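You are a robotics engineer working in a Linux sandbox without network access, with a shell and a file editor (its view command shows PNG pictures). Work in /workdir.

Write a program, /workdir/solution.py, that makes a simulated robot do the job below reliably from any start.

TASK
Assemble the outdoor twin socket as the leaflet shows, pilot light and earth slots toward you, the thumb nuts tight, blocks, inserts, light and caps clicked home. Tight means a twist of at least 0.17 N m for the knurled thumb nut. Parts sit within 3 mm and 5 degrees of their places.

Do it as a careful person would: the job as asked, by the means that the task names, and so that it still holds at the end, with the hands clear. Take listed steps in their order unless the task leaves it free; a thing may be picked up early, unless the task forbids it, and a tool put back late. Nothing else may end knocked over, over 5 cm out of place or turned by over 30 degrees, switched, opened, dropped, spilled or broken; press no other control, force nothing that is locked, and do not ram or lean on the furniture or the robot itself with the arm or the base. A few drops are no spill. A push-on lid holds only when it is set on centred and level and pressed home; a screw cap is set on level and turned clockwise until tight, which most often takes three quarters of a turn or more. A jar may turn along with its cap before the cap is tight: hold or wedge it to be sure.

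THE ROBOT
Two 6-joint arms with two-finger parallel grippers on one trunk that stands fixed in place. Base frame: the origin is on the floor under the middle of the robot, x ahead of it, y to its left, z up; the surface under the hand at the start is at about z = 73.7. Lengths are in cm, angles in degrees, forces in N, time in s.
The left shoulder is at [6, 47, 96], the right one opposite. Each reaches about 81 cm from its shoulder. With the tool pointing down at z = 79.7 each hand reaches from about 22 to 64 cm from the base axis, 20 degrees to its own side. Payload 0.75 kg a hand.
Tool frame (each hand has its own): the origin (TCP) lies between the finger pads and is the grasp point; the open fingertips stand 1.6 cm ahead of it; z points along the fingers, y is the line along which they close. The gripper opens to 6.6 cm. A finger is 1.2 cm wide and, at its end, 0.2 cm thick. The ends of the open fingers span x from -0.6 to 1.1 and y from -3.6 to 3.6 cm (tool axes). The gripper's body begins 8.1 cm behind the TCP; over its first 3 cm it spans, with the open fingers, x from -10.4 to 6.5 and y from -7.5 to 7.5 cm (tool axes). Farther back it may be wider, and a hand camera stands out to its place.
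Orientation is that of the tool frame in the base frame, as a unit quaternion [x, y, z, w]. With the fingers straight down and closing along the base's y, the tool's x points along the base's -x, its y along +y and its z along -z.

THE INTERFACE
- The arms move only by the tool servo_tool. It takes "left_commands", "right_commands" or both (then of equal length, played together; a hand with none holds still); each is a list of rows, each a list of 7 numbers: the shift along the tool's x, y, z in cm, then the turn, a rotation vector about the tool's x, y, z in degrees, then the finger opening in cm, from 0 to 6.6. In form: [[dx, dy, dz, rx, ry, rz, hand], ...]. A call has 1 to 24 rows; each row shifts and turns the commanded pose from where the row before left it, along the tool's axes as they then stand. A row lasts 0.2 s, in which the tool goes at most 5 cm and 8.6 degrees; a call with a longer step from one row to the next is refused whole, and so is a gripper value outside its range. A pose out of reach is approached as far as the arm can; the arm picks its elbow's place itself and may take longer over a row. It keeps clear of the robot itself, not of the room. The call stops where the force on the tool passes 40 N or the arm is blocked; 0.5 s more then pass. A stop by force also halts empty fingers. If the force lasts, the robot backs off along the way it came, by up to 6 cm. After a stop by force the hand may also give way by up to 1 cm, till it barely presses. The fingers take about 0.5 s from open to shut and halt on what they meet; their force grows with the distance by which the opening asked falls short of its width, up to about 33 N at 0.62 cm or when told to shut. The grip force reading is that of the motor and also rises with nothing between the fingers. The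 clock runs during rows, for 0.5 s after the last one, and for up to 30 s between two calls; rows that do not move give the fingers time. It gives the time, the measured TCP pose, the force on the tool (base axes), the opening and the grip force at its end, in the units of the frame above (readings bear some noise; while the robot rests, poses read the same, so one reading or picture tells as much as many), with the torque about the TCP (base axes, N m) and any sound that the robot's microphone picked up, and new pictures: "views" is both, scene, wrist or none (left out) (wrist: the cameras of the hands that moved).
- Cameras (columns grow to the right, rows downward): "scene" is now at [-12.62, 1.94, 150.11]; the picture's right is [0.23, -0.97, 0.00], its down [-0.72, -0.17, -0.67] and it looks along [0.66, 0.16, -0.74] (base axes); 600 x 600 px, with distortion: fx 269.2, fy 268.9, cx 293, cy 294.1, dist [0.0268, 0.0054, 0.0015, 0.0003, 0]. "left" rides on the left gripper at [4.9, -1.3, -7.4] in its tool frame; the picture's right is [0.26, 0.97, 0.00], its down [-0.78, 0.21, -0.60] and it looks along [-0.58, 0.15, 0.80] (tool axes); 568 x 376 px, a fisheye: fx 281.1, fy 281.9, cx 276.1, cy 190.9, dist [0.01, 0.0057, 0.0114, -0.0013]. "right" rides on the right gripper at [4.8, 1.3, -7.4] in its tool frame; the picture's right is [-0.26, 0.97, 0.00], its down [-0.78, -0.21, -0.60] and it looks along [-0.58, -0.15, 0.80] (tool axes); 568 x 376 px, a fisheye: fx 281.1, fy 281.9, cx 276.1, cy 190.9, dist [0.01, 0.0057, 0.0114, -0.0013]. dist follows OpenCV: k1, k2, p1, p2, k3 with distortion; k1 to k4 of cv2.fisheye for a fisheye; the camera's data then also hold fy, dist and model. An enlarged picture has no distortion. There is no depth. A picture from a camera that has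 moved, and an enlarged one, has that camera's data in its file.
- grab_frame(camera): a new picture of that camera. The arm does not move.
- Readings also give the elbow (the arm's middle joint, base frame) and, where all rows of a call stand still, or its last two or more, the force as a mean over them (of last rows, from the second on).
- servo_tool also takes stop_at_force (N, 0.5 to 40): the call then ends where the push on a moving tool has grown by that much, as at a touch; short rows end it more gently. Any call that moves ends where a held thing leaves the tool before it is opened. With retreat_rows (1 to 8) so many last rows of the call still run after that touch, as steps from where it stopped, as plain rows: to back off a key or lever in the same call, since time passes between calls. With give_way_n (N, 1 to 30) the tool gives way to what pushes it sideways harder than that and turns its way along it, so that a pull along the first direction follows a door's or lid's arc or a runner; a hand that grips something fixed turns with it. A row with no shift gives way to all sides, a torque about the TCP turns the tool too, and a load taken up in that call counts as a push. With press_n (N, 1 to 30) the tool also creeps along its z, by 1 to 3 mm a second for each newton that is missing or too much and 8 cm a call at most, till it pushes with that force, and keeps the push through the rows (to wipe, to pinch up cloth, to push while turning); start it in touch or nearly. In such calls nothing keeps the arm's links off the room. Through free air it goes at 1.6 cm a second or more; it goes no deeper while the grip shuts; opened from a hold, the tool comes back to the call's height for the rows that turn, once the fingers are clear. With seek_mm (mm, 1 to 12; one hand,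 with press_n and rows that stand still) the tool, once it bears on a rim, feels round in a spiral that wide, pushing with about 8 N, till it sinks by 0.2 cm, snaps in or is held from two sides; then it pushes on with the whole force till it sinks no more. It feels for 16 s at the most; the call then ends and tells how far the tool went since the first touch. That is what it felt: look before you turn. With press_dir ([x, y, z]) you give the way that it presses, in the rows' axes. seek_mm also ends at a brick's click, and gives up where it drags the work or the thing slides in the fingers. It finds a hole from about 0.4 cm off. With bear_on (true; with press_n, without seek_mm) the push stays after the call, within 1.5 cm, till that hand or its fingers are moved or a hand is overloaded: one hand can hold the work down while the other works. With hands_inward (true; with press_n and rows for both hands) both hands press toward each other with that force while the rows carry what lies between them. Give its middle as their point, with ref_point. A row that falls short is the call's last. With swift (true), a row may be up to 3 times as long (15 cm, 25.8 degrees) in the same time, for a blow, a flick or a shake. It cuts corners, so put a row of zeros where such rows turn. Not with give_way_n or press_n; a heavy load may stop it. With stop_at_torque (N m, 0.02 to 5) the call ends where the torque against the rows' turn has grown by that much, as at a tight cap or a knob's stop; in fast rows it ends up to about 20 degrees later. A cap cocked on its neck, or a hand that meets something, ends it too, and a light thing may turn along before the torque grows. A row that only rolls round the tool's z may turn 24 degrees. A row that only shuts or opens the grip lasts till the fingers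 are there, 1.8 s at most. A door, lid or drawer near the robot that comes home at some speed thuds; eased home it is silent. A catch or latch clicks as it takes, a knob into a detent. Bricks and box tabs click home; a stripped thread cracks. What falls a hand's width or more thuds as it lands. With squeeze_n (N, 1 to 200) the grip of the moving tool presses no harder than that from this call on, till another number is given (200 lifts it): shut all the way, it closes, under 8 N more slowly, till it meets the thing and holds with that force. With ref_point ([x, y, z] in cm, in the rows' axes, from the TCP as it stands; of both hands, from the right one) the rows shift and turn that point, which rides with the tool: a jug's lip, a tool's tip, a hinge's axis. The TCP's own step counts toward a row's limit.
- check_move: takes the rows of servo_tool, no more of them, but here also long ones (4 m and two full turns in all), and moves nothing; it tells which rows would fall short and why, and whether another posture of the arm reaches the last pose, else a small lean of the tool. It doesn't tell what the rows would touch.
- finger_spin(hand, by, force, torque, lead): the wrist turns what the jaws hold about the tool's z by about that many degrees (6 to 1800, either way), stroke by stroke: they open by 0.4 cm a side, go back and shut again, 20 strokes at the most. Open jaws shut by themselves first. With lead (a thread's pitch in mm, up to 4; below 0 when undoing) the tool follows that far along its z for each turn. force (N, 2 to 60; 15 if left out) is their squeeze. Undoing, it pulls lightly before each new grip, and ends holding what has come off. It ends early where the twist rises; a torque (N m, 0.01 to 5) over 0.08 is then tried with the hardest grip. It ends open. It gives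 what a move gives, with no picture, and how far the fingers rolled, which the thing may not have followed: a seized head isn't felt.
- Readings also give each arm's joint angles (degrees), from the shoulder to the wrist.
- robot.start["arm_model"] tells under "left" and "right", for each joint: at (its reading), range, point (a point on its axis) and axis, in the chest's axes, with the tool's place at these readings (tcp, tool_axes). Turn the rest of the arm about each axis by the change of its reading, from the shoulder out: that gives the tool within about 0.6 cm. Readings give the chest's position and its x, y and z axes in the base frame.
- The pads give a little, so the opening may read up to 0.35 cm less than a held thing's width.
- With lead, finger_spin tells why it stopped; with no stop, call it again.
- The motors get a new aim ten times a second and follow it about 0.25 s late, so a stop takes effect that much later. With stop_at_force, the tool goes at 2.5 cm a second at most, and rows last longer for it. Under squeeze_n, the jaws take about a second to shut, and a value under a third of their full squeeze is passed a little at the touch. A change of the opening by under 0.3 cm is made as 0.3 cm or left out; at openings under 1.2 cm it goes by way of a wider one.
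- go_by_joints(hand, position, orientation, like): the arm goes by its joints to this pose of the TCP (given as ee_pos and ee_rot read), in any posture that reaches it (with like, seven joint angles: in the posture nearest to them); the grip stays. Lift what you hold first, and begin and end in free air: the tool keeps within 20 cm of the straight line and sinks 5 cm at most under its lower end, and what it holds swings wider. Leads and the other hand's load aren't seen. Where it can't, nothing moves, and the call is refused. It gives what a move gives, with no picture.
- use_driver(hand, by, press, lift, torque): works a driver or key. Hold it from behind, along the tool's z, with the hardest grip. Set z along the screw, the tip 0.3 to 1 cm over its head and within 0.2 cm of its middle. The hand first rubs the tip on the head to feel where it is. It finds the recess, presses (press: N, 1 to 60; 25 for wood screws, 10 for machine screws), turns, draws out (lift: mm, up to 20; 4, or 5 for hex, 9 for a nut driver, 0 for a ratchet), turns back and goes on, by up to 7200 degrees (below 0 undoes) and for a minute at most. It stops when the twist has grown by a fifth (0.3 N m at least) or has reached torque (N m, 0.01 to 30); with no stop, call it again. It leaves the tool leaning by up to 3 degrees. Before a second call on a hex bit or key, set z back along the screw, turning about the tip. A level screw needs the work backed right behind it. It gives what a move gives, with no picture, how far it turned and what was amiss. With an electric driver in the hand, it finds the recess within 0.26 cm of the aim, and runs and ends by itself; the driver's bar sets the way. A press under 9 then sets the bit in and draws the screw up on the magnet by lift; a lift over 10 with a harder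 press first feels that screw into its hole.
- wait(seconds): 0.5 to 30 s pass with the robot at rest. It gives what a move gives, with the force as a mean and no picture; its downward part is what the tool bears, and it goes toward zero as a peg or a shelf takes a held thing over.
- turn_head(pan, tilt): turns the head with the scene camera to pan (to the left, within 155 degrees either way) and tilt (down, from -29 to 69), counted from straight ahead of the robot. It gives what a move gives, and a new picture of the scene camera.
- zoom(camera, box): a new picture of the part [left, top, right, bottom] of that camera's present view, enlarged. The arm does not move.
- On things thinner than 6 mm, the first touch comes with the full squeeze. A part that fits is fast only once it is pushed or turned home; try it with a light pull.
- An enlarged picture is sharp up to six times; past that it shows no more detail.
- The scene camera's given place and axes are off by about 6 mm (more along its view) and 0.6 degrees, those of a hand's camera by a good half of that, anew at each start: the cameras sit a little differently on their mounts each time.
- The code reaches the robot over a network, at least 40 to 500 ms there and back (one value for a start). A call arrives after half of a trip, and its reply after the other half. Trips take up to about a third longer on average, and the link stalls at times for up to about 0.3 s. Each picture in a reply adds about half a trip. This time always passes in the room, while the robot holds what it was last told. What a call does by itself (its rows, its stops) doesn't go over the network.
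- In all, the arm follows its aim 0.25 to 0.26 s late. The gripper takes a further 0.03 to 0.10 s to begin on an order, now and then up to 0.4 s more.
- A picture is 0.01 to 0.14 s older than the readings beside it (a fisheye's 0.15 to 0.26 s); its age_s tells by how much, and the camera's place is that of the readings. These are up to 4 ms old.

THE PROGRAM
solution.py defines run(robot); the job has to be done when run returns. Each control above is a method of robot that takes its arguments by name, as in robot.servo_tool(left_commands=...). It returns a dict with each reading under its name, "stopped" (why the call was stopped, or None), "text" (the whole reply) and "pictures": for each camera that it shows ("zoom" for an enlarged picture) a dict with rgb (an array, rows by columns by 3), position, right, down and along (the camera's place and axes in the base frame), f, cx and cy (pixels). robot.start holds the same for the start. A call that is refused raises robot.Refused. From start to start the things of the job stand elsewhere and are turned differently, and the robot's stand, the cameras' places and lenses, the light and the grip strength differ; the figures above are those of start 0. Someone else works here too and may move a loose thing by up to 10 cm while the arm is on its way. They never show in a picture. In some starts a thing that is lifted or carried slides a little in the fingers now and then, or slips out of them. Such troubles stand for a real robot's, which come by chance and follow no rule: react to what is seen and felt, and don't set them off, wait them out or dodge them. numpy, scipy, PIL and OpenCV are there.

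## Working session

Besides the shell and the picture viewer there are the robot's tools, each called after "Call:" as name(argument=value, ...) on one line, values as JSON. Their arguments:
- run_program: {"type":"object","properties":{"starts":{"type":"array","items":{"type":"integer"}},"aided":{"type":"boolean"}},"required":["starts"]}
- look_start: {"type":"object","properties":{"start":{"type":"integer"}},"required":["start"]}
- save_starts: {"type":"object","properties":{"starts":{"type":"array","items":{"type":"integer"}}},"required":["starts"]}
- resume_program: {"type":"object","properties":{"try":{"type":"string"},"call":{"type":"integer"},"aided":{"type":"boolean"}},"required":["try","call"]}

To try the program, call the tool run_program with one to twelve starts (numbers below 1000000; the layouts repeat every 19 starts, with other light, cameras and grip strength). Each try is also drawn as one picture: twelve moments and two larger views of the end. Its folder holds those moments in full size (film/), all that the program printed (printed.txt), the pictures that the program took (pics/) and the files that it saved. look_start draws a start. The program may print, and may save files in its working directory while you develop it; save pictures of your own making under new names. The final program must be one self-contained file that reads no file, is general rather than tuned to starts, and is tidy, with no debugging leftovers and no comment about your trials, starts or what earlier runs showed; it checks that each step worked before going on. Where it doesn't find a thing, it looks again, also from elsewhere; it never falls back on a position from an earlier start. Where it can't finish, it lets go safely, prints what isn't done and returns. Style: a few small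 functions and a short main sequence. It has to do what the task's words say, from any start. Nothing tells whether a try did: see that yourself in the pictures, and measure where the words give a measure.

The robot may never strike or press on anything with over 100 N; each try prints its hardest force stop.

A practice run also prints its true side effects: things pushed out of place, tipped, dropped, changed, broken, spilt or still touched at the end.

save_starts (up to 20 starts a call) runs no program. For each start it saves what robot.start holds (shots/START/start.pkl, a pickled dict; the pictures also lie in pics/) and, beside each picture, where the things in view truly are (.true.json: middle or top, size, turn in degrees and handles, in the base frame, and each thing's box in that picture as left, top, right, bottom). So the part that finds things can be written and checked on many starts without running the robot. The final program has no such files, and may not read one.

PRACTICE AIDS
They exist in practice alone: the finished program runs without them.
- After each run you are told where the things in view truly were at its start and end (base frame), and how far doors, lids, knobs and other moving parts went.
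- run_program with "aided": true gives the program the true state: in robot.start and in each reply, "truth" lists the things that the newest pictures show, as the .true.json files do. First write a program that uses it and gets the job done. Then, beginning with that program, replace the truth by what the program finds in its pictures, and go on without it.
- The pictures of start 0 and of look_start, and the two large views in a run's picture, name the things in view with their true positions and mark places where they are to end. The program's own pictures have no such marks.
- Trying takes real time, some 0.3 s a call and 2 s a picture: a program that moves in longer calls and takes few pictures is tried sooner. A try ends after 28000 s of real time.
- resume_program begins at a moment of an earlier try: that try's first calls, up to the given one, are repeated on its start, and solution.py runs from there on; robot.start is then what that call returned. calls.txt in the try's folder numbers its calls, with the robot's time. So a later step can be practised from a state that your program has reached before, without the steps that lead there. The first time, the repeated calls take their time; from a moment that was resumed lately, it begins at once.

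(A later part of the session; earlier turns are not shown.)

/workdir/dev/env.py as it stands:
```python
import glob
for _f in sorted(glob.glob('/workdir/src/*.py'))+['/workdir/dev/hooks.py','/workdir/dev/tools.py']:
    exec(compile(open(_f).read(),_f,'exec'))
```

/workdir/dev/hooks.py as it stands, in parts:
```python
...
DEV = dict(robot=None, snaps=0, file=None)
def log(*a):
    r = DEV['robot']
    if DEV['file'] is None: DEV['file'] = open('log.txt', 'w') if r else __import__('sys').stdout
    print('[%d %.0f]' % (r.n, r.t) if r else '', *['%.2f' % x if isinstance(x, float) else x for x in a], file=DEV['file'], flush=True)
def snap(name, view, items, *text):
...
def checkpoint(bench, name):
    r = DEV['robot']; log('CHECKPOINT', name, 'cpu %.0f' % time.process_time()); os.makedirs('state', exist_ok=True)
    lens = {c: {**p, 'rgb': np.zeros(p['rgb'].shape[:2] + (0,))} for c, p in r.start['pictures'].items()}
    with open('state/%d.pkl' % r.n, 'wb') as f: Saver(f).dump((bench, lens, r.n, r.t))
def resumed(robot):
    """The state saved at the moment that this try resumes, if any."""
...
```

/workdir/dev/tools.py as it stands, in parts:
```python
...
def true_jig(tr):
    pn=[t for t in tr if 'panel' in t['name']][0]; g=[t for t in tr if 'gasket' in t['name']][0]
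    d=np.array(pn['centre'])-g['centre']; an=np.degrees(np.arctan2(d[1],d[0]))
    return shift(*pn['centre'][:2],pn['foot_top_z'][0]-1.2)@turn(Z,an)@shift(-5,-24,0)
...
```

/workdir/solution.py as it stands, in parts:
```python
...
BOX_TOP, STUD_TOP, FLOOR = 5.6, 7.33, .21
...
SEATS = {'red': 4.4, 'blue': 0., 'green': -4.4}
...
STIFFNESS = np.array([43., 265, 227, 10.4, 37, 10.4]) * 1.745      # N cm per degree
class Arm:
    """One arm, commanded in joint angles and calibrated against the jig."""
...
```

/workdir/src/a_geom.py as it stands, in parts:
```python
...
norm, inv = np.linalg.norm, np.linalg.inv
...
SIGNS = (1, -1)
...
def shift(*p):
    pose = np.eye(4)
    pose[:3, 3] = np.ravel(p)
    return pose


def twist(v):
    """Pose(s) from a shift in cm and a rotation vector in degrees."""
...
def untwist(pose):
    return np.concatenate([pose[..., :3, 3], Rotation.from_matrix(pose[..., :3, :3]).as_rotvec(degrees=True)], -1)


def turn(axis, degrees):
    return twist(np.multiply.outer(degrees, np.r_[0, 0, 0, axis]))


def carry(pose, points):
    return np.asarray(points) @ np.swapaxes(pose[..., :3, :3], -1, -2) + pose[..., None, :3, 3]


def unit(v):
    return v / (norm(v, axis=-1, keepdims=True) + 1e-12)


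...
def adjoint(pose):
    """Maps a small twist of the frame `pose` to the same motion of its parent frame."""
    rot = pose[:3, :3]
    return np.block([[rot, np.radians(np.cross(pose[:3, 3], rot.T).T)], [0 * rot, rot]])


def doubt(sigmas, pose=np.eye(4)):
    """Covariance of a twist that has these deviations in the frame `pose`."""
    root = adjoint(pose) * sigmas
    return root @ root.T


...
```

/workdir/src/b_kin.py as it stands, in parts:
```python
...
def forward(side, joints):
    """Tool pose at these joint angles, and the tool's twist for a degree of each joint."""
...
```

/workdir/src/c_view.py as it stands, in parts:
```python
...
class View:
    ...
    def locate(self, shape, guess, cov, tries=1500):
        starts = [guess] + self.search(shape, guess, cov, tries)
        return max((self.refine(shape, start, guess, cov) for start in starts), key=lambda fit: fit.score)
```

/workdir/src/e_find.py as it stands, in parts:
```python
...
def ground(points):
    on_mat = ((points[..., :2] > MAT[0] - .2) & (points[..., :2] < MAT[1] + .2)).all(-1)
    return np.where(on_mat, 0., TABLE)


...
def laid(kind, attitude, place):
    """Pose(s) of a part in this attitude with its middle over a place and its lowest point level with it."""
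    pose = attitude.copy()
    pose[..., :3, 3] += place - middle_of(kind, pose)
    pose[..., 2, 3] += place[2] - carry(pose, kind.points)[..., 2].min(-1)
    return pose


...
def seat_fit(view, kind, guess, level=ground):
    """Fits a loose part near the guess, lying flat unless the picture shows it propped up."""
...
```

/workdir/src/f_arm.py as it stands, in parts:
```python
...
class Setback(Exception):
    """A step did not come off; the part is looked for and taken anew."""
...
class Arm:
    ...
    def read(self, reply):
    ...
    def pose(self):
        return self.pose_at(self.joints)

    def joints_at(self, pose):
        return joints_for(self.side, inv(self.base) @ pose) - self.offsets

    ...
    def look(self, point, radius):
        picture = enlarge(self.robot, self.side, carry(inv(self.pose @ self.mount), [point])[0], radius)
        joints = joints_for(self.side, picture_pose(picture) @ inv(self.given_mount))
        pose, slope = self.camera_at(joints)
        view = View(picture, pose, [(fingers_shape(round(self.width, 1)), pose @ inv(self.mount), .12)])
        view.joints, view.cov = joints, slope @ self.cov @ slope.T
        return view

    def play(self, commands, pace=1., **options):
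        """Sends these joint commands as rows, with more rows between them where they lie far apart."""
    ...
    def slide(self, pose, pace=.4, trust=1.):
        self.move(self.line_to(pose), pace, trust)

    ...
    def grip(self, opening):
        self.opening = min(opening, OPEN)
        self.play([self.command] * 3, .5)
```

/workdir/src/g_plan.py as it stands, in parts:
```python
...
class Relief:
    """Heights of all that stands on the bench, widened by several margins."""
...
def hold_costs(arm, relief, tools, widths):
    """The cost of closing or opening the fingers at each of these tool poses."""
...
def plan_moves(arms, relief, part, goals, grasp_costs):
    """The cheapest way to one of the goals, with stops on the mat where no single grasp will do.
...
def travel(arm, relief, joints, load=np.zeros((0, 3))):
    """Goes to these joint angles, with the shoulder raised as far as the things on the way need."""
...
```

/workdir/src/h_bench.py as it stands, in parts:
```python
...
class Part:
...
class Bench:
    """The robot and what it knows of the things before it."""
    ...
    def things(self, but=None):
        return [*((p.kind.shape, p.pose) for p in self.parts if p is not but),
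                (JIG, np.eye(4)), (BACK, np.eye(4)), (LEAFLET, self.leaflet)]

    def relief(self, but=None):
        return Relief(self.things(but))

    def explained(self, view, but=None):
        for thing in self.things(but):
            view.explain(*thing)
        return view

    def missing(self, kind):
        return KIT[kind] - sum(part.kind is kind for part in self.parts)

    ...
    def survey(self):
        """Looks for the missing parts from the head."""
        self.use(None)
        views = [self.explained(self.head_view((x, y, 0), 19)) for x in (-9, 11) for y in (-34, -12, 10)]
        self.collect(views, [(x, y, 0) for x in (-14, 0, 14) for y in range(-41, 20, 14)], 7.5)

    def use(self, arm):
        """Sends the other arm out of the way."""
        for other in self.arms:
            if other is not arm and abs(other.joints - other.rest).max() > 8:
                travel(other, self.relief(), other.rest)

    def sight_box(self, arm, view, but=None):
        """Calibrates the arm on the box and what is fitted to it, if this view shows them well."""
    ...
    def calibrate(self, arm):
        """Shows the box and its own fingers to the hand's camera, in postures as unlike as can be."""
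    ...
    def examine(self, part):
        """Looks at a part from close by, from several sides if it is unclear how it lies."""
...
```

```bash
cd /workdir && cat > src/i_act.py <<'E'


# ---------------------------------------------------------------- handling

def above(tool, height):
    """The tool drawn back upward, in the plane of its fingers."""
    return shift(height * unit(Z - tool[2, 1] * tool[:3, 1])) @ tool


def settle(arm, tool, point, within, tries=4):
    """Brings the tool to a pose until this point of it is near enough to its place."""
    for k in range(tries):
        miss = (carry(arm.pose, [point]) - carry(tool, [point]))[0]
        log('      settle', miss, arm.joints - arm.joints_at(tool))  # DEV
        if norm(miss / within) < 1:
            break
        arm.slide(tool, trust=1. if norm(miss) > 1 else .6)


class Hold:
    """A part in a hand."""

    def __init__(self, bench, arm, part, grasp):
        self.bench, self.arm, self.part = bench, arm, part
        kind, self.width = part.kind, part.kind.widths[grasp]
        bench.use(arm)
        arm.opening = min(self.width + PLAY, OPEN)
        travel(arm, bench.relief(), arm.joints_at(above(part.pose @ kind.grasps[grasp], 3.5)))
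        view = bench.explained(arm.look(part.middle, kind.radius + 3), part)
        fit = seat_fit(view, kind, part.pose, bench.level)
        snap('pick', view, [(kind.shape, fit.pose)], fit.match, untwist(inv(part.pose) @ fit.pose))  # DEV
        if fit.match < .35:
            raise Setback('it is not where it was')
        part.pose, tool = fit.pose, fit.pose @ kind.grasps[grasp]
        settle(arm, above(tool, 1.6), TIP, (.25, .25, .5))
        settle(arm, tool, TIP, (.2, .2, .15))
        off = untwist(shift(-TIP) @ inv(tool) @ arm.pose @ shift(TIP)) * (1, 0, 1, 0, 1, 0)
        self.grasp = kind.grasps[grasp] @ shift(TIP) @ twist(off) @ shift(-TIP)
        arm.grip(0)
        log('gripped', arm.width, 'of', self.width, 'force', arm.reply[arm.side + '_grip_force'], 'off', off)  # DEV
        arm.slide(above(tool, 2.5))
        self.check()

    def check(self, at_box=False):
        """Makes sure that the part is in the fingers, and sees how it sits there."""
        arm, kind = self.arm, self.part.kind
        if abs(arm.width - self.width + .1) > .5:
            raise Setback('it is not in the fingers')
        self.part.pose = arm.pose @ inv(self.grasp)
        view = arm.look(self.part.middle, max(kind.radius + 2, 6.5 * at_box))
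        tool = view.covers[0][1]
        fit = view.locate(kind.shape, tool @ inv(self.grasp), doubt((.15, .05, .15, 1.5, 4, 1.5), self.grasp @ shift(TIP)), 600)
        snap('held', view, [(kind.shape, fit.pose)], fit.match, untwist(shift(-TIP) @ inv(tool) @ fit.pose @ self.grasp @ shift(TIP)), 'w', arm.width)  # DEV
        if fit.match < .3:
            raise Setback('it has slipped')
        self.grasp = inv(fit.pose) @ tool
        if at_box:
            view.covers.append((kind.shape, fit.pose, .1))
            self.bench.sight_box(arm, view)
        self.part.pose = arm.pose @ inv(self.grasp)

    def carry_over(self, pose):
        load = carry(inv(self.grasp), self.part.kind.points)
        travel(self.arm, self.bench.relief(self.part), self.arm.joints_at(pose @ self.grasp), load)

    def miss(self, goal):
        return (self.arm.pose @ inv(self.grasp) - goal)[:3, 3]

    def let_go(self):
        arm = self.arm
        self.part.pose = arm.pose @ inv(self.grasp)
        arm.play([arm.joints], .3)
        arm.grip(self.width + PLAY)
        arm.slide(above(arm.pose, 3.5))

    def put_down(self, pose):
        self.carry_over(shift(2 * Z) @ pose)
        self.check()
        self.arm.slide(shift(.7 * Z) @ pose @ self.grasp)
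        self.arm.slide(shift(-.2 * Z) @ pose @ self.grasp, .2, trust=0)
        log('put', self.miss(pose))  # DEV
        self.let_go()

    def lead_in(self, goal, entry):
        """Lowers the part into its place, aiming anew each time that it lands on the rim."""
        arm, foot = self.arm, lambda: inv(self.grasp)[:3, 3]
        at = lambda height: shift(height * Z) @ goal @ self.grasp
        self.carry_over(shift((entry + 2) * Z) @ goal)
        for k in range(6):
            if k % 2 == 0:
                self.check(at_box=True)
            settle(arm, at(entry + .4), foot(), (.1, .1, .2), 6)
            arm.slide(at(entry - .6), .1, trust=0)
            log('poke', k, self.miss(goal) - entry * Z, arm.force)  # DEV
            self.check(at_box=True); log('seen', self.miss(goal) - entry * Z)  # DEV
            if self.miss(goal)[2] < entry - .3:
                arm.slide(at(-.3), .15, trust=0)
                log('down', self.miss(goal), arm.force)  # DEV
                return
            arm.slide(at(entry + 1.))
        raise Setback('it does not go in')


def bear_down(arm, point, newtons):
    """Commands that make this point of the tool push straight down with that force."""
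    slope = (adjoint(shift(-point)) @ forward(arm.side, arm.joints + arm.offsets)[1])[:3]
    torques = np.degrees(-newtons * arm.pose[2, :3] @ slope)
    return arm.joints + torques / STIFFNESS + arm.friction * np.clip(torques / 50, -1, 1)
E
python - <<'E'
s=open('/workdir/src/h_bench.py').read()
s=s.replace("    def missing(self, kind):",'''    def level(self, point):
        """Height of what a part at this place would lie on."""
        if abs(point[1] - 24) < 6 and -16 < point[0] < 11:
            return 1.2
        return ground(point)

    def missing(self, kind):''')
open('/workdir/src/h_bench.py','w').write(s)
E
cat > dev/e7.py <<'E'

def fit_one(bench, part, goal, entry, proud, press):
    kind = part.kind; goals = goal @ kind.twins
    for moves in range(4):
        if kind.radius < 5 and not bench.examine(part): raise Setback('gone')
        arm, grasp, poses, left = plan_moves(bench.arms, bench.relief(part), part, shift(proud * Z) @ goals, 0)
        hold = Hold(bench, arm, part, grasp)
        cost = hold_costs(arm, bench.relief(part), poses @ hold.grasp, np.array([hold.width])) + left
        best = cost.argmin(); log('place', best, len(goals), cost[best], untwist(poses[best]), arm.joints_at(poses[best] @ hold.grasp).round())
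        if not np.isfinite(cost[best]):
            cost = hold_costs(arm, bench.relief(part), poses @ kind.grasps[grasp], np.array([hold.width])) + left; best = cost.argmin()
        if best >= len(goals):
            hold.put_down(poses[best]); continue
        goal = goals[best]
        try: hold.lead_in(goal, entry)
        except Setback as e: log('SETBACK', e)
        for f in press:
            arm.play([bear_down(arm, inv(hold.grasp)[:3, 3], f)] * 3, .3); log('push', f, hold.miss(goal), arm.force, arm.width)
        arm.play([bear_down(arm, TIP, 2)] * 2, .3)
        hold.check(True); log('seen', hold.miss(goal))
        hold.let_go()
        view = arm.look(part.middle, max(8, kind.radius + 2)); view.covers.append((kind.shape, part.pose, .2)); bench.sight_box(arm, view); view.covers.pop(); view.covers += [(s, p, -.05) for s, p in bench.things(part)]
        fit = view.locate(kind.shape, part.pose, doubt([.1, .1, .2, 2, 2, 2])); snap('after', view, [(kind.shape, fit.pose)], fit.match, untwist(inv(goal) @ fit.pose))
        part.pose, part.fitted = fit.pose, True
        return
def run(robot):
    robot, bench = resumed(robot)
    if bench is None:
        bench = Bench(robot); bench.survey()
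        for arm in bench.arms: bench.calibrate(arm)
        bench.step = 0
    jobs = [(BLOCKS[c], shift(0, y, FLOOR), .71, 0, (5, 10, 18, 26)) for c, y in SEATS.items()] + [(GROMMET, shift(0, a * 8.345, 2.7) @ turn(Z, 90), 3.1, 0, (4, 8, 15)) for a in SIGNS] + [(GASKET, shift(0, 0, 5.8), 1.73, 0, (3,)), (PANEL, shift(0, 0, 6.2), 1.33, 0, (3, 6))]
    while bench.step < len(jobs):
        kind, *job = jobs[bench.step]; checkpoint(bench, kind.name)
        try:
            parts = [p for p in bench.parts if p.kind is kind and not p.fitted]
            if parts: fit_one(bench, min(parts, key=lambda p: norm(p.middle - job[0][:3, 3])), *job)
        except Setback as e:
            log('SETBACK', e)
            for arm in bench.arms: arm.grip(max(arm.opening, arm.width + 1))
        bench.step += 1
    checkpoint(bench, 'end'); bench.use(None)
E
cat > /tmp/a.py <<'E'
exec(open('/workdir/dev/env.py').read())
class R: pass
for st in (3,11,15,0):
    r=R(); r.start=pickle.load(open(f'shots/{st}/start.pkl','rb')); tr=things(survey(st)[0]); J=true_jig(tr)
    arms=[Arm(r,s) for s in ('left','right')]
    for a in arms: a.base=inv(J)
    t=time.time(); rel=Relief([(JIG,np.eye(4)),(BACK,np.eye(4)),(LEAFLET,shift(21,-10,-1))]); print(st,'relief',time.time()-t,arms[0].rest)
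    for k,att,at,goal in [(BLOCKS['red'],turn(Z,-20)@turn(Y,90),(-14,-28,0),shift(0,y,FLOOR)) for y in SEATS.values()]+[(GROMMET,turn(Y,90),(-5,-39,-1),shift(0,8.35,2.7)@turn(Z,90)),(GASKET,np.eye(4),(-10,24,1.2),shift(0,0,5.8)),(PANEL,np.eye(4),(5,24,1.2),shift(0,0,6.2)),(NUT,np.eye(4),(0,-30,0),shift(4.1,7.6,6.8)),(LIGHT,turn(Y,90),(-5,-24,0),shift(-3.6,0,5.7))]:
        t=time.time(); p=Part(k,laid(k,att,np.array(at,float))); print(k.name,end=' ')
        try: a,g,poses,left=plan_moves(arms,rel,p,goal@k.twins,0); print('    %.1fs'%(time.time()-t),len(poses))
        except Setback as e: print(e)
E
python /tmp/a.py | paste - - | cut -c1-200
```

```text
3 relief 0.034996986389160156 [ 40.886 -20.384 110.814   0.     89.57   40.886]	red block  plan right cost 11.5 take 3.3 w 2.60 tilt 45 [  25.   40.  100.   35.   75. -149.]
    0.3s 194	red block  plan right cost 10.0 take 3.3 w 2.60 tilt 45 [  25.   40.  100.   35.   75. -149.]
    0.4s 194	red block  plan right cost 13.4 take 3.3 w 2.60 tilt 45 [  25.   40.  100.   35.   75. -149.]
    0.3s 194	grommet  plan right cost 12.4 take 4.0 w 3.20 tilt 36 [13. 46. 87. 12. 82. 15.]
    0.3s 194	gasket  plan left cost 1.4 take 1.1 w 0.70 tilt 0 [-15.  25. 112.  -0.  42.  -8.]
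    0.0s 2	panel  plan left cost 1.1 take 0.5 w 4.90 tilt 12 [-13.  47.  69. -13.  64. -90.]
    0.0s 1	nut  plan right cost 4.2 take 0.2 w 2.20 tilt 12 [28. 42. 82.  1. 68.  4.]
    0.3s 128	light  plan right cost 6.1 take 1.1 w 1.60 tilt 36 [28. 56. 62. 20. 93. 31.]
    0.4s 124	11 relief 0.06065797805786133 [ 40.886 -20.384 110.814   0.     89.57   40.886]
red block  plan right cost 13.6 take 3.1 w 2.60 tilt 45 [  22.   48.   83.   29.   85. -148.]	    0.3s 194
red block  plan right cost 10.6 take 3.1 w 2.60 tilt 45 [  22.   48.   83.   29.   85. -148.]	    0.3s 194
red block  plan right cost 17.7 take 3.1 w 2.60 tilt 45 [  22.   48.   83.   29.   85. -148.]	    0.4s 194
grommet  plan right cost 13.1 take 4.3 w 3.20 tilt 36 [13. 57. 62.  9. 96. 13.]	    0.3s 194
gasket  plan left cost 1.7 take 1.2 w 0.70 tilt 6 [-16.  24. 115.   2.  35. -16.]	    0.0s 2
panel  plan left cost 1.4 take 0.7 w 4.90 tilt 15 [ -12.   44.   74.  -16.   54. -114.]	    0.0s 1
nut  plan right cost 4.9 take 0.2 w 2.20 tilt 6 [25. 47. 71. -0. 68. -2.]	    0.3s 128
light  plan right cost 8.6 take 0.3 w 1.60 tilt 6 [32. 44. 76.  4. 65. 33.]	    0.3s 124
15 relief 0.03229999542236328 [ 40.886 -20.384 110.814   0.     89.57   40.886]	red block  plan right cost 15.3 take 3.3 w 2.60 tilt 45 [  20.   39.  103.   32.   75. -153.]
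    0.3s 194	red block  plan right cost 10.3 take 1.1 w 2.60 tilt 39 [ 21.  37. 105.  30.  70.  29.]
    0.4s 194	red block  plan right cost 15.2 take 1.1 w 2.60 tilt 39 [ 21.  37. 105.  30.  70.  29.]
    0.3s 194	grommet  plan right cost 12.8 take 3.9 w 3.20 tilt 36 [ 9. 46. 87.  9. 82. 12.]
    0.3s 194	gasket  plan left cost 1.8 take 1.0 w 0.70 tilt 12 [-37.  44.  78.  -7.  68. -27.]
    0.0s 2	panel  plan left cost 1.5 take 0.7 w 4.90 tilt 18 [ -16.   45.   74.  -19.   53. -111.]
    0.0s 1	nut  plan right cost 4.7 take 0.3 w 2.20 tilt 0 [ 24.  33.  99.  -0.  48. -15.]
    0.3s 128	light  plan right cost 5.8 take 0.8 w 1.60 tilt 36 [25. 54. 67. 18. 91. 27.]
    0.3s 124	0 relief 0.030628681182861328 [ 40.886 -20.384 110.814   0.     89.57   40.886]
red block  plan right cost 9.1 take 3.3 w 2.60 tilt 45 [  36.   53.   74.   35.   85. -140.]	    0.3s 194
red block  plan right cost 9.1 take 3.3 w 2.60 tilt 45 [  36.   53.   74.   35.   85. -140.]	    0.3s 194
red block  plan right cost 9.4 take 3.3 w 2.60 tilt 45 [  36.   53.   74.   35.   85. -140.]	    0.3s 194
grommet  plan right cost 12.3 take 1.0 w 3.20 tilt 12 [31. 43. 85.  6. 63. 25.]	    0.5s 194
gasket  plan left cost 1.3 take 1.0 w 0.70 tilt 12 [  3.  21. 125.   0.  46.   0.]	    0.0s 2
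panel  plan left cost 0.5 take 0.3 w 4.90 tilt 9 [-15.  37.  89.   8.  59.  45.]	    0.0s 1
nut  plan right cost 4.2 take 0.6 w 2.20 tilt 12 [ 39.  43.  83.   3.  42. -11.]	    0.4s 128
light  plan right cost 9.1 take 0.4 w 1.60 tilt 6 [46. 54. 59.  4. 71. 41.]	    0.3s 124
```

```bash
cd /workdir && cat src/*.py dev/hooks.py dev/e7.py > solution.py && python -c "import solution"
```

```text
(no output)
```

Call:
run_program(starts=[3,12], aided=true)

```text
start 3: the program ran to its end; ended at 886 s after 549 calls; force stops 0; side effects: none; picture: runs/011_start3/film.png
truly, at the start (base frame, cm): orange gasket middle [41.8, 28.9, 77.3], turned -97.0 degrees; blue socket panel middle [56.7, 27.1, 78.0], turned -97.0 degrees; grey cable grommet middle [36.3, -7.8, 77.4], turned 116.0 degrees; grey cable grommet middle [59.4, 3.8, 77.4], turned -125.0 degrees; red terminal block middle [30.0, -23.5, 76.6], turned 37.0 degrees; blue terminal block middle [29.1, -14.6, 76.6], turned -65.0 degrees; green terminal block middle [33.4, -11.3, 77.0], turned -97.0 degrees; knurled thumb nut middle [51.5, -11.1, 76.5], turned -124.0 degrees; knurled thumb nut middle [35.7, -1.8, 76.5], turned 135.0 degrees; knurled thumb nut middle [45.7, -21.9, 76.5], turned -97.0 degrees; knurled thumb nut middle [40.1, -27.5, 76.5], turned 152.0 degrees; cream socket insert middle [44.2, -34.6, 76.7], turned -23.0 degrees; grey weather cap middle [58.7, -6.2, 77.1], turned -111.0 degrees; cream socket insert middle [56.8, -26.9, 77.5], turned 41.0 degrees; grey weather cap middle [37.5, 6.6, 77.1], turned 22.0 degrees; red pilot light middle [36.9, -19.8, 76.6], turned -116.0 degrees
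truly, at the end (base frame, cm): orange gasket middle [48.6, 4.6, 82.6], turned -98.0 degrees; blue socket panel middle [48.8, 4.6, 84.5], turned -98.0 degrees; grey cable grommet middle [52.2, 17.0, 76.4], turned -28.0 degrees; grey cable grommet middle [59.3, 3.9, 77.4], turned -125.0 degrees; red terminal block middle [49.2, 7.0, 77.8], turned -119.0 degrees; blue terminal block middle [48.6, 4.4, 78.7], turned -106.0 degrees; green terminal block middle [48.3, 0.5, 78.3], turned -104.0 degrees; knurled thumb nut middle [51.4, -11.0, 76.5], turned -124.0 degrees; knurled thumb nut middle [35.6, -1.6, 76.5], turned 136.0 degrees; knurled thumb nut middle [45.6, -21.8, 76.5], turned -97.0 degrees; knurled thumb nut middle [40.0, -27.3, 76.5], turned 152.0 degrees; cream socket insert middle [44.2, -34.6, 76.7], turned -23.0 degrees; grey weather cap middle [58.6, -6.1, 77.1], turned -111.0 degrees; cream socket insert middle [56.7, -26.8, 77.5], turned 41.0 degrees; grey weather cap middle [37.4, 6.7, 77.1], turned 22.0 degrees; red pilot light middle [37.5, -19.8, 76.6], turned -27.0 degrees

start 12: the program ran to its end; ended at 411 s after 223 calls; force stops 1, the hardest at 44 N; side effects: none; picture: runs/011_start12/film.png
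truly, at the start (base frame, cm): orange gasket middle [36.4, 27.6, 76.9], turned -88.0 degrees; blue socket panel middle [51.4, 28.1, 77.6], turned -88.0 degrees; grey cable grommet middle [62.8, -5.9, 76.5], turned 111.0 degrees; grey cable grommet middle [52.7, -9.7, 76.9], turned -25.0 degrees; red terminal block middle [34.6, -30.3, 76.2], turned 101.0 degrees; blue terminal block middle [31.4, -13.3, 76.2], turned 101.0 degrees; green terminal block middle [34.6, -13.5, 76.6], turned -88.0 degrees; knurled thumb nut middle [59.3, 8.4, 76.1], turned -74.0 degrees; knurled thumb nut middle [43.6, -11.2, 76.1], turned 171.0 degrees; knurled thumb nut middle [46.3, -22.9, 76.1], turned 156.0 degrees; knurled thumb nut middle [44.4, -30.1, 76.1], turned 22.0 degrees; cream socket insert middle [58.1, 1.0, 77.1], turned 56.0 degrees; grey weather cap middle [57.6, -21.3, 76.7], turned 141.0 degrees; cream socket insert middle [64.2, -31.3, 76.1], turned 176.0 degrees; grey weather cap middle [34.4, 9.8, 76.7], turned -137.0 degrees; red pilot light middle [40.1, -22.4, 76.2], turned -112.0 degrees
truly, at the end (base frame, cm): orange gasket middle [40.1, 25.4, 76.9], turned -87.0 degrees; blue socket panel middle [55.0, 26.3, 77.6], turned -87.0 degrees; grey cable grommet middle [66.9, -8.5, 75.5], turned 3.0 degrees; grey cable grommet middle [58.7, -12.6, 76.0], turned -172.0 degrees; red terminal block middle [51.2, 6.3, 77.0], turned 93.0 degrees; blue terminal block middle [42.7, 4.1, 76.6], turned 89.0 degrees; green terminal block middle [38.6, -15.7, 76.6], turned -87.0 degrees; knurled thumb nut middle [63.2, 6.6, 76.1], turned -74.0 degrees; knurled thumb nut middle [47.6, -13.2, 76.1], turned 172.0 degrees; knurled thumb nut middle [50.5, -24.9, 76.1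], turned 157.0 degrees; knurled thumb nut middle [48.6, -32.1, 76.1], turned 22.0 degrees; cream socket insert middle [62.0, -0.9, 77.1], turned 56.0 degrees; grey weather cap middle [61.7, -23.3, 76.7], turned 142.0 degrees; cream socket insert middle [68.2, -32.2, 76.1], turned -177.0 degrees; grey weather cap middle [38.3, 7.6, 76.7], turned -136.0 degrees; red pilot light middle [42.9, -23.9, 76.2], turned 158.0 degrees
```

```bash
cd /workdir && ls && wc -l src/*.py dev/*.py
```

```text
dev
pics
runs
shots
solution.py
src
start0
  159 src/a_geom.py
   31 src/b_kin.py
  168 src/c_view.py
  227 src/d_models.py
  118 src/e_find.py
  148 src/f_arm.py
  129 src/g_plan.py
  159 src/h_bench.py
  108 src/i_act.py
   20 dev/e1.py
   32 dev/e2.py
   10 dev/e3.py
   33 dev/e4.py
   69 dev/e5.py
   18 dev/e6.py
   42 dev/e7.py
    3 dev/env.py
   82 dev/fitparts.py
   59 dev/hooks.py
   77 dev/lib0.py
   17 dev/mont.py
   27 dev/t_survey.py
   77 dev/tools.py
 1813 total
```

```bash
cd /workdir && cat src/a_geom.py src/b_kin.py src/c_view.py
```

```text
import collections
import functools
import itertools
import os

os.environ.setdefault('OPENBLAS_NUM_THREADS', '1')

import cv2
import numpy as np
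from scipy.spatial import ConvexHull
from scipy.spatial.transform import Rotation

cv2.setNumThreads(1)
norm, inv = np.linalg.norm, np.linalg.inv
X, Y, Z = np.eye(3)
SIGNS = (1, -1)


# ---------------------------------------------------------------- poses (4 x 4, cm)

def shift(*p):
    pose = np.eye(4)
    pose[:3, 3] = np.ravel(p)
    return pose


def twist(v):
    """Pose(s) from a shift in cm and a rotation vector in degrees."""
    v = np.array(v, float)
    pose = np.zeros(v.shape[:-1] + (4, 4))
    pose[..., :3, :3] = Rotation.from_rotvec(v[..., 3:], degrees=True).as_matrix()
    pose[..., :3, 3], pose[..., 3, 3] = v[..., :3], 1
    return pose


def untwist(pose):
    return np.concatenate([pose[..., :3, 3], Rotation.from_matrix(pose[..., :3, :3]).as_rotvec(degrees=True)], -1)


def turn(axis, degrees):
    return twist(np.multiply.outer(degrees, np.r_[0, 0, 0, axis]))


def carry(pose, points):
    return np.asarray(points) @ np.swapaxes(pose[..., :3, :3], -1, -2) + pose[..., None, :3, 3]


def unit(v):
    return v / (norm(v, axis=-1, keepdims=True) + 1e-12)


def angle(a, b):
    return np.degrees(np.arccos(np.clip(np.sum(unit(a) * unit(b), -1), -1, 1)))


def adjoint(pose):
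    """Maps a small twist of the frame `pose` to the same motion of its parent frame."""
    rot = pose[:3, :3]
    return np.block([[rot, np.radians(np.cross(pose[:3, 3], rot.T).T)], [0 * rot, rot]])


def doubt(sigmas, pose=np.eye(4)):
    """Covariance of a twist that has these deviations in the frame `pose`."""
    root = adjoint(pose) * sigmas
    return root @ root.T


def ring(radius, z=0., centre=(0, 0), n=24):
    a = (np.arange(n) + .5) * 2 * np.pi / n
    return np.c_[centre[0] + radius * np.cos(a), centre[1] + radius * np.sin(a), np.full(n, z)]


def rect(half_x, half_y, z=0., centre=(0, 0)):
    return np.array([[centre[0] + a * half_x, centre[1] + b * half_y, z] for a, b in ((1, 1), (-1, 1), (-1, -1), (1, -1))])


# ---------------------------------------------------------------- shapes

class Shape:
    """Convex solids and the edges that a camera can see on them.

    An edge sample is a point, a tangent and a radius; with a radius it stands for a cylinder's outline."""

    def __init__(self, step):
        self.step, self.solids, self.corners = step, [], []
        self.edges = np.zeros((0, 7))

    def line(self, a, b, radius=0.):
        a, b = np.array(a, float), np.array(b, float)
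        n = int(norm(b - a) / self.step + .987)
        points = a + np.outer((np.arange(n) + .5) / n, b - a)
        self.edges = np.r_[self.edges, np.c_[points, np.tile([*unit(b - a), radius], (n, 1))]]

    def loop(self, points):
        for a, b in zip(points, np.roll(points, 1, 0)):
            self.line(a, b)

    def circle(self, radius, z, centre=(0, 0), pose=np.eye(4)):
        points = ring(radius, z, centre, max(8, int(6.283 * radius / self.step)))
        along = unit(np.cross(Z, points - [*centre, z])) @ pose[:3, :3].T
        self.edges = np.r_[self.edges, np.c_[carry(pose, points), along, np.zeros(len(points))]]

    def hull(self, *points):
        points = np.vstack(points)
        self.corners.append(points)
        self.solids.append(np.unique(ConvexHull(points).equations.round(5) + 0., axis=0))

    def brick(self, xs, ys, zs, edges=True):
        corners = np.array(list(itertools.product(xs, ys, zs)), float)
        self.hull(corners)
        for a, b in itertools.combinations(corners, 2):
            if edges and np.count_nonzero(a - b) == 1:
                self.line(a, b)

    def drum(self, radius, low, high, centre=(0, 0), rims=(0, 1)):
        self.hull(ring(radius, low, centre), ring(radius, high, centre))
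        for rim in rims:
            self.circle(radius, (low, high)[rim], centre)
        for sign in SIGNS:
            self.line([*centre, low], [*centre, high], sign * radius)

    def add(self, other, pose=np.eye(4)):
        for corners in other.corners:
            self.hull(carry(pose, corners))
        points, along, radius = np.split(other.edges, (3, 6), axis=1)
        self.edges = np.r_[self.edges, np.c_[carry(pose, points), along @ pose[:3, :3].T, radius]]
        return self

    def distance(self, points):
        """How far the points lie outside the shape at least; below zero inside it."""
        return np.min([(points @ planes[:, :3].T + planes[:, 3]).max(-1) for planes in self.solids], 0)

    def fuse(self):
        """Drops the edges where solids meet flush."""
        along = self.edges[:, None, 3:6]
        across = unit(np.cross(along, np.where(abs(along[..., 2:]) > .9, X, Z)))
        around = ring(.04, n=8)
        probes = self.edges[:, None, :3] + across * around[:, :1] + np.cross(along, across) * around[:, 1:2]
        self.edges = self.edges[((self.distance(probes) < 0).sum(1) % 4 > 0) | (self.edges[:, 6] != 0)]

    def outline(self, eye):
        """Edge points and tangents for an eye at this place."""
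        points, along, radius = self.edges[:, :3], self.edges[:, 3:6], self.edges[:, 6:]
        side = np.cross(along, eye - points)
        lean = np.clip(abs(radius) / (norm(side, axis=1, keepdims=True) + 1e-9), 0, 1)
        side = unit(side)
        return points + radius * np.sqrt(1 - lean ** 2) * side + abs(radius) * lean * np.cross(side, along), along

    def hides(self, eye, points, grow=-.012):
        """Which of the points this shape covers, seen from the eye."""
        hidden = np.zeros(len(points), bool)
        for planes in self.solids:
            here, there = (planes[:, :3] @ p.T + planes[:, 3:] - grow for p in (points, eye[None]))
            near = ~hidden & ~((here > 0) & (there > 0)).any(0)
            if near.any():
                rate = there - here[:, near] + 1e-12
                cut = -here[:, near] / rate
                hidden[near] = np.where(rate < 0, cut, 0).max(0).clip(0) < np.where(rate > 0, cut, 1).min(0).clip(None, 1)
        return hidden


# ---------------------------------------------------------------- the arms' geometry

SHOULDER = {'left': np.array([6., 47, 96]), 'right': np.array([6., -47, 96])}
UPPER_ARM, FOREARM, HAND, ELBOW_SET = 30.585, 30., 19.97, 11.227
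JOINT_AXES = (Z, Y, Y, X, Y, X)
LINKS = (np.eye(4), turn(Y, ELBOW_SET) @ shift(UPPER_ARM * Z) @ turn(Y, -90 - ELBOW_SET), shift(FOREARM * X),
         np.eye(4), np.eye(4), shift(HAND * X) @ turn(Y, 90))


def forward(side, joints):
    """Tool pose at these joint angles, and the tool's twist for a degree of each joint."""
    pose, screws = shift(SHOULDER[side]), []
    for value, axis, link in zip(joints, JOINT_AXES, LINKS):
        screws.append(adjoint(pose)[:, 3:] @ axis)
        pose = pose @ turn(axis, value) @ link
    return pose, adjoint(inv(pose)) @ np.array(screws).T


def joints_for(side, pose):
    """Joint angles (elbow up, wrist not flipped) for one tool pose or many."""
    wrist = pose[..., :3, 3] - HAND * pose[..., :3, 2] - SHOULDER[side]
    reach = norm(wrist, axis=-1)
    bend = np.arccos(np.clip((reach ** 2 - UPPER_ARM ** 2 - FOREARM ** 2) / (2 * UPPER_ARM * FOREARM), -1, 1))
    lean = np.arccos(wrist[..., 2] / reach) - np.arctan2(FOREARM * np.sin(bend), UPPER_ARM + FOREARM * np.cos(bend))
    waist, lean, bend = np.degrees([np.arctan2(wrist[..., 1], wrist[..., 0]), lean, bend])
    m = turn(Y, 90 - lean - bend) @ turn(Z, -waist) @ pose @ turn(Y, -90)
    hand = np.degrees([np.arctan2(m[..., 1, 0], -m[..., 2, 0]), np.arccos(m[..., 0, 0].clip(-1, 1)),
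                       np.arctan2(m[..., 0, 1], m[..., 0, 2])])
    return np.stack([waist, lean - ELBOW_SET, bend + ELBOW_SET, *hand], -1)


# ---------------------------------------------------------------- seeing

Fit = collections.namedtuple('Fit', 'pose info match score count')
NUDGE = 1e-3
NUDGES = twist(NUDGE * np.eye(6))
RNG = np.random.default_rng(0)


def direction_bins(normals):
    return np.round(np.arctan2(normals[..., 1], normals[..., 0]) * 8 / np.pi).astype(int) % 8


class View:
    """An enlarged (pinhole) picture with its camera's pose, and the fitting of shapes to it."""

    def __init__(self, picture, pose, covers=()):
        self.rgb, self.pose, self.covers = picture['rgb'], pose, list(covers)
        self.f, self.centre = picture['f'], np.array([picture['cx'], picture['cy']]) - .5
        self.size = np.array(self.rgb.shape[1::-1])
        self.tone = cv2.GaussianBlur(self.rgb.astype(np.float32), (0, 0), .9)
        self.maps, self.explained = {}, np.zeros(self.rgb.shape[:2], np.uint8)

    def pixels(self, points):
        """Where points that are given in the camera's frame show."""
        return points[..., :2] / np.maximum(points[..., 2:], .1) * self.f + self.centre

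    def project(self, points):
        return self.pixels(carry(inv(self.pose), points))

    def from_above(self, point, radius, scale):
        """What the camera would show round this point if it faced down, at so many pixels to the cm."""
        pose, half = shift(self.pose[:3, 3]) @ DOWN, int(radius * scale)
        x, y, z = scale * carry(inv(pose), [point])[0]
        lens = lambda f, cx, cy: np.array([[f, 0, cx], [0, f, cy], [0, 0, 1]])
        warp = lens(z, half - x, half - y) @ (inv(pose) @ self.pose)[:3, :3] @ inv(lens(self.f, *self.centre))
        rgb = cv2.GaussianBlur(self.rgb, (0, 0), .3 * self.f / norm([x, y, z]))
        rgb = cv2.warpPerspective(rgb, warp, (2 * half, 2 * half), borderMode=cv2.BORDER_REPLICATE)
        return View(dict(rgb=rgb, f=z, cx=half - x + .5, cy=half - y + .5), pose)

    def likeness(self, colour):
        """Which pixels have this colour."""
        if colour not in self.maps:
            hue, saturation, value = cv2.split(cv2.cvtColor(self.tone, cv2.COLOR_RGB2HSV))
            self.maps[colour] = ((abs((hue - colour[0] + 180) % 360 - 180) < colour[1] + 2 / (saturation + .001))
                                 & (saturation >= colour[2]) & (saturation <= colour[3]) & (value > 25))
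        return self.maps[colour]

    def explain(self, shape, pose):
        """Marks a thing as known: it covers what is behind it, and its edges are no sign of anything else."""
        points, along, _ = self.visible(shape, pose)
        strokes = np.stack([self.project(carry(pose, points + a * shape.step / 2 * along)) for a in SIGNS], 1)
        cv2.polylines(self.explained, list(strokes.round().astype(np.int32)), False, 1, 4)
        self.covers.append((shape, pose, -.1))

    def on_plane(self, pixels, height):
        pixels = np.atleast_2d(pixels)
        rays = np.c_[(pixels - self.centre) / self.f, np.ones(len(pixels))] @ self.pose[:3, :3].T
        return self.pose[:3, 3] + rays * (height - self.pose[2, 3]) / rays[:, 2:]

    def shows(self, points):
        """Which points are in the picture and not covered by something else."""
        pixels = self.project(points)
        shown = ((pixels > 4) & (pixels < self.size - 5)).all(1)
        shown[shown] = self.explained[tuple(pixels[shown, ::-1].round().astype(int).T)] == 0
        for shape, pose, grow in self.covers:
            back = inv(pose)
            shown[shown] = ~shape.hides((back @ self.pose)[:3, 3], carry(back, points[shown]), grow)
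        return shown

    def visible(self, shape, pose):
        eye = (inv(pose) @ self.pose)[:3, 3]
        points, along = shape.outline(eye)
        keep = norm(np.cross(along, unit(points - eye)), axis=1) > .25
        keep[keep] = ~shape.hides(eye, points[keep])
        keep[keep] = self.shows(carry(pose, points[keep]))
        return points[keep], along[keep], keep

    def trace(self, pose, points, along):
        """Pixels and normals of edge samples, and how far each moves along its normal with a twist of the shape."""
        seen = inv(self.pose) @ pose
        pixels = self.pixels(carry(seen, points))
        normals = unit(self.pixels(carry(seen, points + .01 * along)) - pixels) @ [[0, 1], [-1, 0]]
        moved = self.pixels(carry(seen @ NUDGES, points)) - pixels
        return pixels, normals, (moved * normals).sum(-1).T / NUDGE

    def edge_map(self, blur):
        """For eight directions, how much of an edge lies near each pixel."""
        if 0 not in self.maps:
            gx, gy = (cv2.Sobel(np.sqrt(self.tone + 12), cv2.CV_32F, *order, scale=2.25) for order in ((1, 0), (0, 1)))
            cos, sin = (cv2.GaussianBlur(m.sum(2), (0, 0), 1) for m in (gx * gx - gy * gy, 2 * gx * gy))
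            power = np.hypot(cos, sin) + 1e-6
            gain = 1 / (power + 3.) * (.6 + .4 * power / (power + 150.))
            self.maps[0] = [(gain * (2 * (cos * np.cos(a) + sin * np.sin(a)) - power)).clip(0).astype(np.float32)
                            for a in np.arange(8) * np.pi / 4]
        if blur not in self.maps:
            reach = np.ones((2 * int(blur / 2) + 1,) * 2, np.uint8)
            self.maps[blur] = np.array([cv2.convertScaleAbs(cv2.GaussianBlur(cv2.dilate(m, reach), (0, 0), blur / 2), alpha=255)
                                        for m in self.maps[0]])
        return self.maps[blur]

    def support(self, pixels, normals, blur):
        """Mean edge strength (0 to 1) under these samples."""
        spots = np.clip(pixels + .5, 0, self.size - 1).astype(int)
        return self.edge_map(blur)[direction_bins(normals), spots[..., 1], spots[..., 0]].mean(-1) / 255

    def search(self, shape, guess, cov, tries=1500):
        """Draws poses round the guess and narrows down on those whose edges lie on the picture's."""
        points, along, _ = self.visible(shape, guess)
        if len(points) < 12:
            return []
        pick = np.linspace(0, len(points) - 1, min(len(points), 160)).astype(int)
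        points = points[pick]
        _, normals, slope = self.trace(guess, points, along[pick])
        root = np.linalg.cholesky(cov)
        _, gain, axes = np.linalg.svd(slope @ root / np.sqrt(len(points)), full_matrices=False)
        root = root @ axes.T
        draws, width = np.zeros((1, 6)), 1.2
        for blur in (12, 12, 6, 6, 3, 3):
            fresh = draws[RNG.integers(len(draws), size=tries)] + width * RNG.normal(size=(tries, 6))
            draws = np.r_[draws, fresh]
            poses = guess @ twist(draws @ root.T)
            score = self.support(self.pixels(carry(inv(self.pose) @ poses, points)), normals, blur)
            best = np.argsort(.002 * (draws ** 2).sum(1) - score)[:tries // 60]
            draws, poses, width = draws[best], poses[best], np.minimum(.35 * blur / (gain + 1e-9), .6)
        return [poses[0], poses[np.argmax(norm((draws - draws[0]) * gain, axis=1))]]

    def offsets(self, pixels, normals, reach):
        """Distance from each sample to the likeliest edge along its normal, and that edge's contrast."""
        steps = np.arange(-2 * reach - 3, 2 * reach + 4) / 2
        spots = pixels[:, None] + normals[:, None] * steps[:, None]
        aside = 1.5 * normals[:, None] @ [[0, 1], [-1, 0]]
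        left, mid, right = (cv2.remap(self.tone, (spots + k * aside).astype(np.float32), None, cv2.INTER_CUBIC,
                                      borderMode=cv2.BORDER_REPLICATE) for k in (-1, 0, 1))
        profile = (left + mid + right) / 3
        rise = norm(profile[:, 2:] - profile[:, :-2], axis=2)
        before, peak, after = rise[:, :-2], rise[:, 1:-1], rise[:, 2:]
        contrast = (peak - norm(right - left, axis=2)[:, 2:-2] / 2).clip(0) * (peak >= before) * (peak >= after)
        contrast *= 9 / np.sqrt(profile[:, 2:-2].mean(2).clip(0) + 12)
        best = np.arange(len(pixels)), np.argmax(contrast / (contrast + 8) * np.exp(-(steps[2:-2] / reach) ** 2), 1)
        fine = .25 * (after[best] - before[best]) / np.maximum(2 * peak[best] - before[best] - after[best], 1e-6)
        return steps[2:-2][best[1]] + fine.clip(-.5, .5), contrast[best]

    def refine(self, shape, pose, guess, cov):
        """Least squares on the edges, held to the guess by its covariance."""
        prior = inv(cov)
        for k, reach in enumerate((6, 5, 4, 3, 3, 2, 2)):
            if k in (0, 3):
                points, along, _ = self.visible(shape, pose)
            if len(points) < 12:
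                return Fit(guess, 0 * prior, 0., 0., 0)
            pixels, normals, slope = self.trace(pose, points, along)
            miss, contrast = self.offsets(pixels, normals, reach)
            clear, step = contrast ** 2 / (contrast ** 2 + 2.), np.zeros(6)
            for scale in (reach, reach / 2, reach / 4):
                weight = clear ** 3 / (1 + ((miss - slope @ step) / scale) ** 2) ** 2
                info = slope.T @ (slope * weight[:, None]) / (.3 + .01 * weight.sum())
                pull = slope.T @ (weight * miss) / (.3 + .01 * weight.sum())
                step = np.linalg.solve(info + prior, pull + prior @ untwist(inv(pose) @ guess))
            pose = pose @ twist(step)
        match = np.mean(clear * np.exp(-((miss - slope @ step) / 1.5) ** 2))
        away = untwist(inv(pose) @ guess)
        return Fit(pose, info, match, match - .002 * away @ prior @ away, len(points))

    def locate(self, shape, guess, cov, tries=1500):
        starts = [guess] + self.search(shape, guess, cov, tries)
        return max((self.refine(shape, start, guess, cov) for start in starts), key=lambda fit: fit.score)
```

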